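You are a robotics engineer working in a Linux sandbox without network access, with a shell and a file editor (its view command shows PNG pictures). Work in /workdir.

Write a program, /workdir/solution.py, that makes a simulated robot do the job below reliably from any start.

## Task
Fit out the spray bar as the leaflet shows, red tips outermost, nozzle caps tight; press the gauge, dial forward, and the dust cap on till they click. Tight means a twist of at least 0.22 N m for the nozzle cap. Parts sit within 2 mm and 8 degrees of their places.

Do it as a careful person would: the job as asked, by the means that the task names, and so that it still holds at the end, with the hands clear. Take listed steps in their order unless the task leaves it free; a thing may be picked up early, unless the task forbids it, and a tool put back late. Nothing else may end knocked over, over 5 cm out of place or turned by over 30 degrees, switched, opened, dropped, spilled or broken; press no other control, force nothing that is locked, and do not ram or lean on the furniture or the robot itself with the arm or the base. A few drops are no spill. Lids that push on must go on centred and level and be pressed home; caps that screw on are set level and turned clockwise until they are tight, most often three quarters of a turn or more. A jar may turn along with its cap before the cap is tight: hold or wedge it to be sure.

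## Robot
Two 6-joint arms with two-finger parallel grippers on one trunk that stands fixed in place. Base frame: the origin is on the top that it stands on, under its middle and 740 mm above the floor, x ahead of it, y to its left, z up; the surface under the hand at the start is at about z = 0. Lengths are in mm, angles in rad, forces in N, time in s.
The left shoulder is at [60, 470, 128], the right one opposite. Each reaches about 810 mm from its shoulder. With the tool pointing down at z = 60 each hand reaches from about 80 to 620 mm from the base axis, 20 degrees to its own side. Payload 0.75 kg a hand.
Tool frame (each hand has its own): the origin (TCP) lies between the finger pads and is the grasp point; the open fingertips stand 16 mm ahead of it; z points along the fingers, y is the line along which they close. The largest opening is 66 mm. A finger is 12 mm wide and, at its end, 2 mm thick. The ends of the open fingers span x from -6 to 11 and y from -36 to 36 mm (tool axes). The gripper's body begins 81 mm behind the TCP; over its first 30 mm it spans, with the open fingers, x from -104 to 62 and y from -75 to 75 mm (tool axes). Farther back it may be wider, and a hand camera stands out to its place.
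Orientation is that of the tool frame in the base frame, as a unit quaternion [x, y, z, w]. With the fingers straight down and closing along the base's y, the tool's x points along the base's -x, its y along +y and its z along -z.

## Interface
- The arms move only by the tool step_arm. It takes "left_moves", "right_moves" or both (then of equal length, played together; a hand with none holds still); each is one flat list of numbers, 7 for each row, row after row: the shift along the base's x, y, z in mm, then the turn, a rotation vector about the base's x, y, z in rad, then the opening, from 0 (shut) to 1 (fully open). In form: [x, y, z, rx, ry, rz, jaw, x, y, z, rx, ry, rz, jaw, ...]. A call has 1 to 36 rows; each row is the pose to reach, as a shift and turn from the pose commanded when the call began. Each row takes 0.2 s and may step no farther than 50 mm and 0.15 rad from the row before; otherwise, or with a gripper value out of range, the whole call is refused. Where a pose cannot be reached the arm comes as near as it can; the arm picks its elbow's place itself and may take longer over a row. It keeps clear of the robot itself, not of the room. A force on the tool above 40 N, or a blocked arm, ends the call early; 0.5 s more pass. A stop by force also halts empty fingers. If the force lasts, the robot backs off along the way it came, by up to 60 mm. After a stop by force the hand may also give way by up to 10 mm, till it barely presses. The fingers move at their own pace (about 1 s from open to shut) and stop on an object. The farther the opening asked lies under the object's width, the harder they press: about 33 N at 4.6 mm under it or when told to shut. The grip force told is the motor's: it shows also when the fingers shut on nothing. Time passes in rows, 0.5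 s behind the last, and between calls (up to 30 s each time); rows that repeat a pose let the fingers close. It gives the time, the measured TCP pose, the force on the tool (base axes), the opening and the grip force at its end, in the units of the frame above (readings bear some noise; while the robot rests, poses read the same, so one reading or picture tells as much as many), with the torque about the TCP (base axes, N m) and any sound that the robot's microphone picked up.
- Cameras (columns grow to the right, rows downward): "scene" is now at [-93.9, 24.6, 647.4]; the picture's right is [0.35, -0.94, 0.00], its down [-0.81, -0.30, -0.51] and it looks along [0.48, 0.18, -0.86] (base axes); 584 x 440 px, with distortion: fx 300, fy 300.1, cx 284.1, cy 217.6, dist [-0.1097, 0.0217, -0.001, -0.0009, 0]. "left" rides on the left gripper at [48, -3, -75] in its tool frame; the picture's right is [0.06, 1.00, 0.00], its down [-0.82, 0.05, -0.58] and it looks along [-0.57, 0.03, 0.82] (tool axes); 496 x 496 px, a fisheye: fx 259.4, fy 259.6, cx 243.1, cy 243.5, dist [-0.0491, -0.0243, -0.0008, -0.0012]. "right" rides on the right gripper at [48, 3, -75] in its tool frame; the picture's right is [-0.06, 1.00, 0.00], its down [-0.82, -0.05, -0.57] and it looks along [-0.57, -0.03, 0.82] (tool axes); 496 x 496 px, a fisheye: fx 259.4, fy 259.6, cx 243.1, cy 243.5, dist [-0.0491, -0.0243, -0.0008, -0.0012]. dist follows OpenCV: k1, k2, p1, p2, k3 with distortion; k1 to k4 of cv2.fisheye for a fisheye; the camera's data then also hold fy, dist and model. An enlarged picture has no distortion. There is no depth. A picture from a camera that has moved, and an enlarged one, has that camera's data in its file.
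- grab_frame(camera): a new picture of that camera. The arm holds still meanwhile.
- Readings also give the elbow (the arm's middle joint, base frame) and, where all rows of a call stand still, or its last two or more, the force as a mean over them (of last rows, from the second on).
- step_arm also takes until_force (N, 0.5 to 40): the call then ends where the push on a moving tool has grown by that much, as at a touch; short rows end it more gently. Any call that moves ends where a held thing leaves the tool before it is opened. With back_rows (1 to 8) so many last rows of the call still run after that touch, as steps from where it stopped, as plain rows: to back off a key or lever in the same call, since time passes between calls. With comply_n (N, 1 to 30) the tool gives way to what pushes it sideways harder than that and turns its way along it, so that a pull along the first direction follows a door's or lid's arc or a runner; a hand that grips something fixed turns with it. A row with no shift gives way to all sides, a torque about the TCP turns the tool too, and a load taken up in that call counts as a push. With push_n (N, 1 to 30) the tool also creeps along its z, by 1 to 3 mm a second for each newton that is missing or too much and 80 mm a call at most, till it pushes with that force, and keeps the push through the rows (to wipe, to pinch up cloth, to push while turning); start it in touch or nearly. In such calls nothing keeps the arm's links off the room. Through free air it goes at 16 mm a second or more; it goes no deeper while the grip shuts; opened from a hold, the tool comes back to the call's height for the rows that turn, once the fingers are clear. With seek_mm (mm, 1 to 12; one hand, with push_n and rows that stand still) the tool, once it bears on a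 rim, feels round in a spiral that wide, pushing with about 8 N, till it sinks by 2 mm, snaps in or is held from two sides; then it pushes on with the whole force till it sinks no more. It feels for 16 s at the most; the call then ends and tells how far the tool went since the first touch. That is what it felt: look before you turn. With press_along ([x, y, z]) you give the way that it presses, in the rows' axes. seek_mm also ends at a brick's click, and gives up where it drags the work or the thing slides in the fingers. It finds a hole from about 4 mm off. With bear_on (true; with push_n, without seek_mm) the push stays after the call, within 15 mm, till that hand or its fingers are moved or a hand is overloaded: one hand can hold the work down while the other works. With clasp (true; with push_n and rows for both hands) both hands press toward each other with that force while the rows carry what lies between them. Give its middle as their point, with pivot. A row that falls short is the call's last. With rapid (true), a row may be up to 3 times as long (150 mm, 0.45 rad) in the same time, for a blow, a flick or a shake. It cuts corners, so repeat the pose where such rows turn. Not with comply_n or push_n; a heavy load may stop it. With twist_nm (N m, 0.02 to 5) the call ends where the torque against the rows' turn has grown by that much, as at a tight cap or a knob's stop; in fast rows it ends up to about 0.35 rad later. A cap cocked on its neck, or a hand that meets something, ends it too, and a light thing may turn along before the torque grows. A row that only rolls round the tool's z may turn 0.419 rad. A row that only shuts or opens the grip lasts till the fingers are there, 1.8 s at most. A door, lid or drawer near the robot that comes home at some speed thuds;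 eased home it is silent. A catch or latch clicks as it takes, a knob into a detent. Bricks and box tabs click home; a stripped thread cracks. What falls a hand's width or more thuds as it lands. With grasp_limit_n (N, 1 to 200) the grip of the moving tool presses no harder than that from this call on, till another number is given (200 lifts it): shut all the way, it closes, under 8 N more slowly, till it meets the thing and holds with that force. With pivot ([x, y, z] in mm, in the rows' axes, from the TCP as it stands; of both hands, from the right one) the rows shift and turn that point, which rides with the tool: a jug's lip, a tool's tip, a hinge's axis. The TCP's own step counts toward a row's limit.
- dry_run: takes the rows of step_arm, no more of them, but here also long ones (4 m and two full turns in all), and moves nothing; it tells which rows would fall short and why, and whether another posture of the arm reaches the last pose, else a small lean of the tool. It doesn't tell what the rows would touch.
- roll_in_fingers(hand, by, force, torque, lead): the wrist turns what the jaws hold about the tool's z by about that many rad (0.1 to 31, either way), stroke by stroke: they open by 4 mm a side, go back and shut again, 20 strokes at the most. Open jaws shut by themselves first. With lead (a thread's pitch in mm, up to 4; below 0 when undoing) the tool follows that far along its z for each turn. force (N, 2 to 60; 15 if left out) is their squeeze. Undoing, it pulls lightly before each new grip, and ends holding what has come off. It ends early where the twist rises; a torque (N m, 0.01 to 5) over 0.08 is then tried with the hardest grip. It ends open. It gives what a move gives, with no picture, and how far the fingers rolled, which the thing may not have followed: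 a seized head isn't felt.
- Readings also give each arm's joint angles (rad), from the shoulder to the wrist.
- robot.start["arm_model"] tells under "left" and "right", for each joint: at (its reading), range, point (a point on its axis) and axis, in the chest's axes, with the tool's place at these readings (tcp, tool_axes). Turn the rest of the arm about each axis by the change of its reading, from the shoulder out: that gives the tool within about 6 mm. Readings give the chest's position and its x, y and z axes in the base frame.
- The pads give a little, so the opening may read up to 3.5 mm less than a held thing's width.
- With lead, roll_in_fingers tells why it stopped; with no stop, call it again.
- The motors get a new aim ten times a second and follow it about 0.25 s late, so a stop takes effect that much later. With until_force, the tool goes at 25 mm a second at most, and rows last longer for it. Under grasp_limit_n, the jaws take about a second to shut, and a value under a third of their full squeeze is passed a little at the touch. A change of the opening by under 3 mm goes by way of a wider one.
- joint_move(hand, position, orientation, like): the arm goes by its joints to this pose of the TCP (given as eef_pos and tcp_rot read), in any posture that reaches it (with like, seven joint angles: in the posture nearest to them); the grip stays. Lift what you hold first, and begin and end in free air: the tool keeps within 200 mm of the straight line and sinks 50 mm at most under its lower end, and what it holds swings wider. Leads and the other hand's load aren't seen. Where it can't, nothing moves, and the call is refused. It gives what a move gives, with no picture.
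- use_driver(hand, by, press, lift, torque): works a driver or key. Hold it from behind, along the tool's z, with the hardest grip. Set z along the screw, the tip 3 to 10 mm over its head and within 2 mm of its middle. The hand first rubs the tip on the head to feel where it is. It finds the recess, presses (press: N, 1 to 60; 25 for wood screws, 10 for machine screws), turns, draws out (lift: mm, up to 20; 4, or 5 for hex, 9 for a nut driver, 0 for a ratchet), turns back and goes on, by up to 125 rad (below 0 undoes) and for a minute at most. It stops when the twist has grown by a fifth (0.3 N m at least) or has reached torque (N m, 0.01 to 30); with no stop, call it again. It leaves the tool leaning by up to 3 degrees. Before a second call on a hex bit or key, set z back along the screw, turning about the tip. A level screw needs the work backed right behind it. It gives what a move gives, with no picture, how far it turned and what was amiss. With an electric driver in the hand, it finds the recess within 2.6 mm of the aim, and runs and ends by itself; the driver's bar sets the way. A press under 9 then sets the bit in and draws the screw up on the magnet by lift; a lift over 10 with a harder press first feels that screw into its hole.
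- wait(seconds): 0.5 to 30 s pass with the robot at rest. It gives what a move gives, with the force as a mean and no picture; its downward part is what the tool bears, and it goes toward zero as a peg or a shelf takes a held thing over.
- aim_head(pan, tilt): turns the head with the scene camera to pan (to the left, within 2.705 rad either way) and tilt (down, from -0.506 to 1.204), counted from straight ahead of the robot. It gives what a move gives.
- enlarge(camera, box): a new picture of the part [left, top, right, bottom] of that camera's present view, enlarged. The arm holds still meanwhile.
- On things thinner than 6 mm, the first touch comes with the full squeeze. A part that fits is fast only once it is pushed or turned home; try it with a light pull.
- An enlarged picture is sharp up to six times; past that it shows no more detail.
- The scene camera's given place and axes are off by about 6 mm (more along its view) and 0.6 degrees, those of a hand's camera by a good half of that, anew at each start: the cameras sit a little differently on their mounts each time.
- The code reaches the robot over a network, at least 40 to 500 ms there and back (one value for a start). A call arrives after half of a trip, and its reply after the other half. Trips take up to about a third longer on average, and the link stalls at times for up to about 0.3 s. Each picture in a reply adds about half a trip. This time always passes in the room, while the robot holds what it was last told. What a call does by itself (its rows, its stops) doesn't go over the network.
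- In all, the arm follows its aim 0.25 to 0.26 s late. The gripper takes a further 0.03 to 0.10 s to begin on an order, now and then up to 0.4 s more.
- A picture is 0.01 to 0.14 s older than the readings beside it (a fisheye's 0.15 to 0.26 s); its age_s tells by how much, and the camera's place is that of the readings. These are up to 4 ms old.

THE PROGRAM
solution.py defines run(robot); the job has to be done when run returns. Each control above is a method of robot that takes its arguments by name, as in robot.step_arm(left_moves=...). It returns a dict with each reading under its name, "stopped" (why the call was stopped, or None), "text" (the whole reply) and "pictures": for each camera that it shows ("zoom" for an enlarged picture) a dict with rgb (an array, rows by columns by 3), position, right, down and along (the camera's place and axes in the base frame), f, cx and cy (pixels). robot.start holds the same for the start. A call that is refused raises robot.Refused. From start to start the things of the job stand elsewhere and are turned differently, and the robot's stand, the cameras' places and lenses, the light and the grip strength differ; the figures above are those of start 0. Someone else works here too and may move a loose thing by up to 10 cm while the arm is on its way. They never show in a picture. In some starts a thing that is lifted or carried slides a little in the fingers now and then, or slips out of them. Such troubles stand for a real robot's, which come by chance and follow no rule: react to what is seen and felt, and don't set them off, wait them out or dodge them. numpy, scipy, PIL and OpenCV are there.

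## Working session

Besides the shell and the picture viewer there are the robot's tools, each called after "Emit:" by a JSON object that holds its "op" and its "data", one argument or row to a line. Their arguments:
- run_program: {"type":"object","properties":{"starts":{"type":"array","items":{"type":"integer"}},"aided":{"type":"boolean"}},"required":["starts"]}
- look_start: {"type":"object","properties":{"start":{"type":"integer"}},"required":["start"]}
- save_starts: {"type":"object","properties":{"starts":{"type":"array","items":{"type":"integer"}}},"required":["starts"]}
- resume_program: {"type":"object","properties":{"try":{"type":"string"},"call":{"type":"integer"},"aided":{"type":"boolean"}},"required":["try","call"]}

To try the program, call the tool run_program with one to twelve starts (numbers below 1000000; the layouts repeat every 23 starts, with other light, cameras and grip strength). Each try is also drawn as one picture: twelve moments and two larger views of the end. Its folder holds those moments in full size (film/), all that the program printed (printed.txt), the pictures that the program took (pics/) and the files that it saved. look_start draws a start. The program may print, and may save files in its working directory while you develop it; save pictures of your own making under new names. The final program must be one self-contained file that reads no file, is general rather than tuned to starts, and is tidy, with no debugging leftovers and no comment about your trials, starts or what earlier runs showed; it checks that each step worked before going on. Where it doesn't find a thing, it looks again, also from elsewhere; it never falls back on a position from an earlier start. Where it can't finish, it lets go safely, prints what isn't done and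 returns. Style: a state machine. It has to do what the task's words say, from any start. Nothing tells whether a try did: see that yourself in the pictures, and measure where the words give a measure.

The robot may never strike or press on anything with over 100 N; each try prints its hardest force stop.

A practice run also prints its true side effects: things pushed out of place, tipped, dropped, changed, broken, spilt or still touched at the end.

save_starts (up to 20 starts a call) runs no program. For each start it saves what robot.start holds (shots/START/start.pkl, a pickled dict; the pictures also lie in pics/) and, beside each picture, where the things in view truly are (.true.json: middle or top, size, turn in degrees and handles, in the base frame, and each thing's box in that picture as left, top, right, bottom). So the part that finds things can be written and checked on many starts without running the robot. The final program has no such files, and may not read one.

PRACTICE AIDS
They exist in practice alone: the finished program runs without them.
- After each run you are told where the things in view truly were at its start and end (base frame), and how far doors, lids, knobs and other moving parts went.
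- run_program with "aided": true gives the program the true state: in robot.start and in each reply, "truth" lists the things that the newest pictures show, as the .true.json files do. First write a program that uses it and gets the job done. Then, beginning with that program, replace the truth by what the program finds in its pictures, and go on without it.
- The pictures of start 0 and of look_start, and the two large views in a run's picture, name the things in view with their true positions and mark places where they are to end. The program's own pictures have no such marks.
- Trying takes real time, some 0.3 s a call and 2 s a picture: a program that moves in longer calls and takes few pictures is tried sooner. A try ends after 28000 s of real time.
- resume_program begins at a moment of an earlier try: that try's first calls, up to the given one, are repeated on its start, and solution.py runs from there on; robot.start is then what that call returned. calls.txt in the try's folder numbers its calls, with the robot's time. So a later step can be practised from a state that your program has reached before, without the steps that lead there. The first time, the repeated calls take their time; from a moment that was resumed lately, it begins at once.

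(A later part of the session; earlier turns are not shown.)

```bash
cd /workdir; cmp solution.py /tmp/solution_029.py && echo same; wc -l solution.py; ls runs | grep '^029'; ls runs/029_start20* ; grep -n -i -E "open\(|np\.load|pickle|truth|imwrite|np\.save" solution.py; for d in runs/029_start*; do echo "== $d"; cat $d/printed.txt | tail -5; done
```

```text
same
1613 solution.py
029_start20
029_start21
029_start22
029_start46
029_start47
029_start49
029_start52
029_start54
029_start55
029_start60
029_start61
029_start62
calls.txt
film
film.png
pics
printed.txt
solution.py
== runs/029_start20
The spray bar is fitted out.
== runs/029_start21
nozzle cap: it is not where it seemed to be
The spray bar is fitted out.
== runs/029_start22
The spray bar is fitted out.
== runs/029_start46
The spray bar is fitted out.
== runs/029_start47
The spray bar is fitted out.
== runs/029_start49
nozzle cap: it is not where it seemed to be
The spray bar is fitted out.
== runs/029_start52
red tip: it is not where it seemed to be
The spray bar is fitted out.
== runs/029_start54
The spray bar is fitted out.
== runs/029_start55
red tip: it is not where it seemed to be
The spray bar is fitted out.
== runs/029_start60
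nozzle cap: it is not where it seemed to be
The spray bar is fitted out.
== runs/029_start61
The spray bar is fitted out.
== runs/029_start62
nozzle cap: it is not where it seemed to be
The spray bar is fitted out.
```

View /workdir/runs/029_start21/film.png

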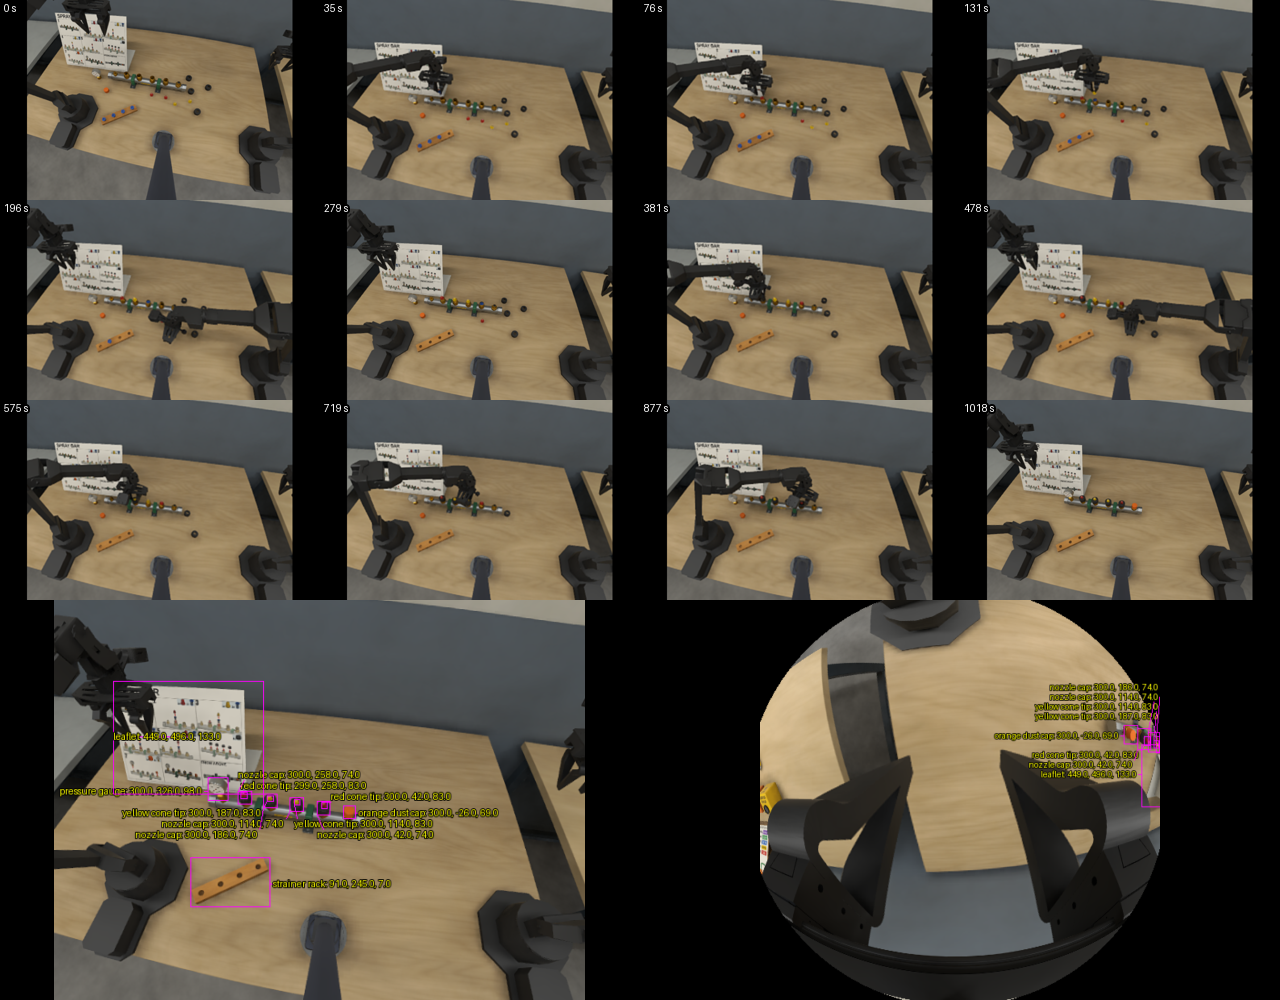

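View /workdir/runs/029_start62/film.png

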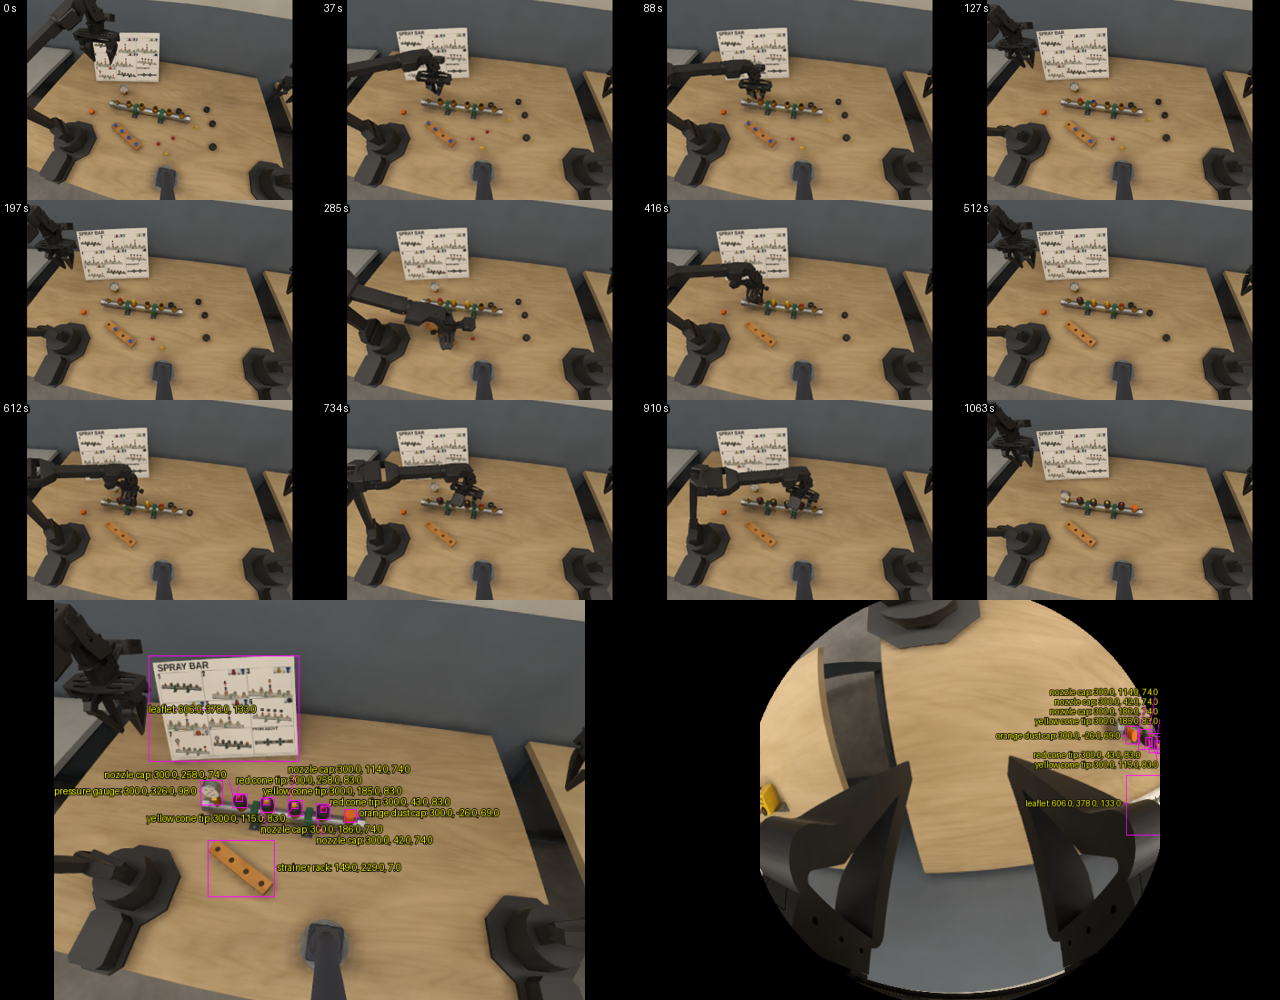

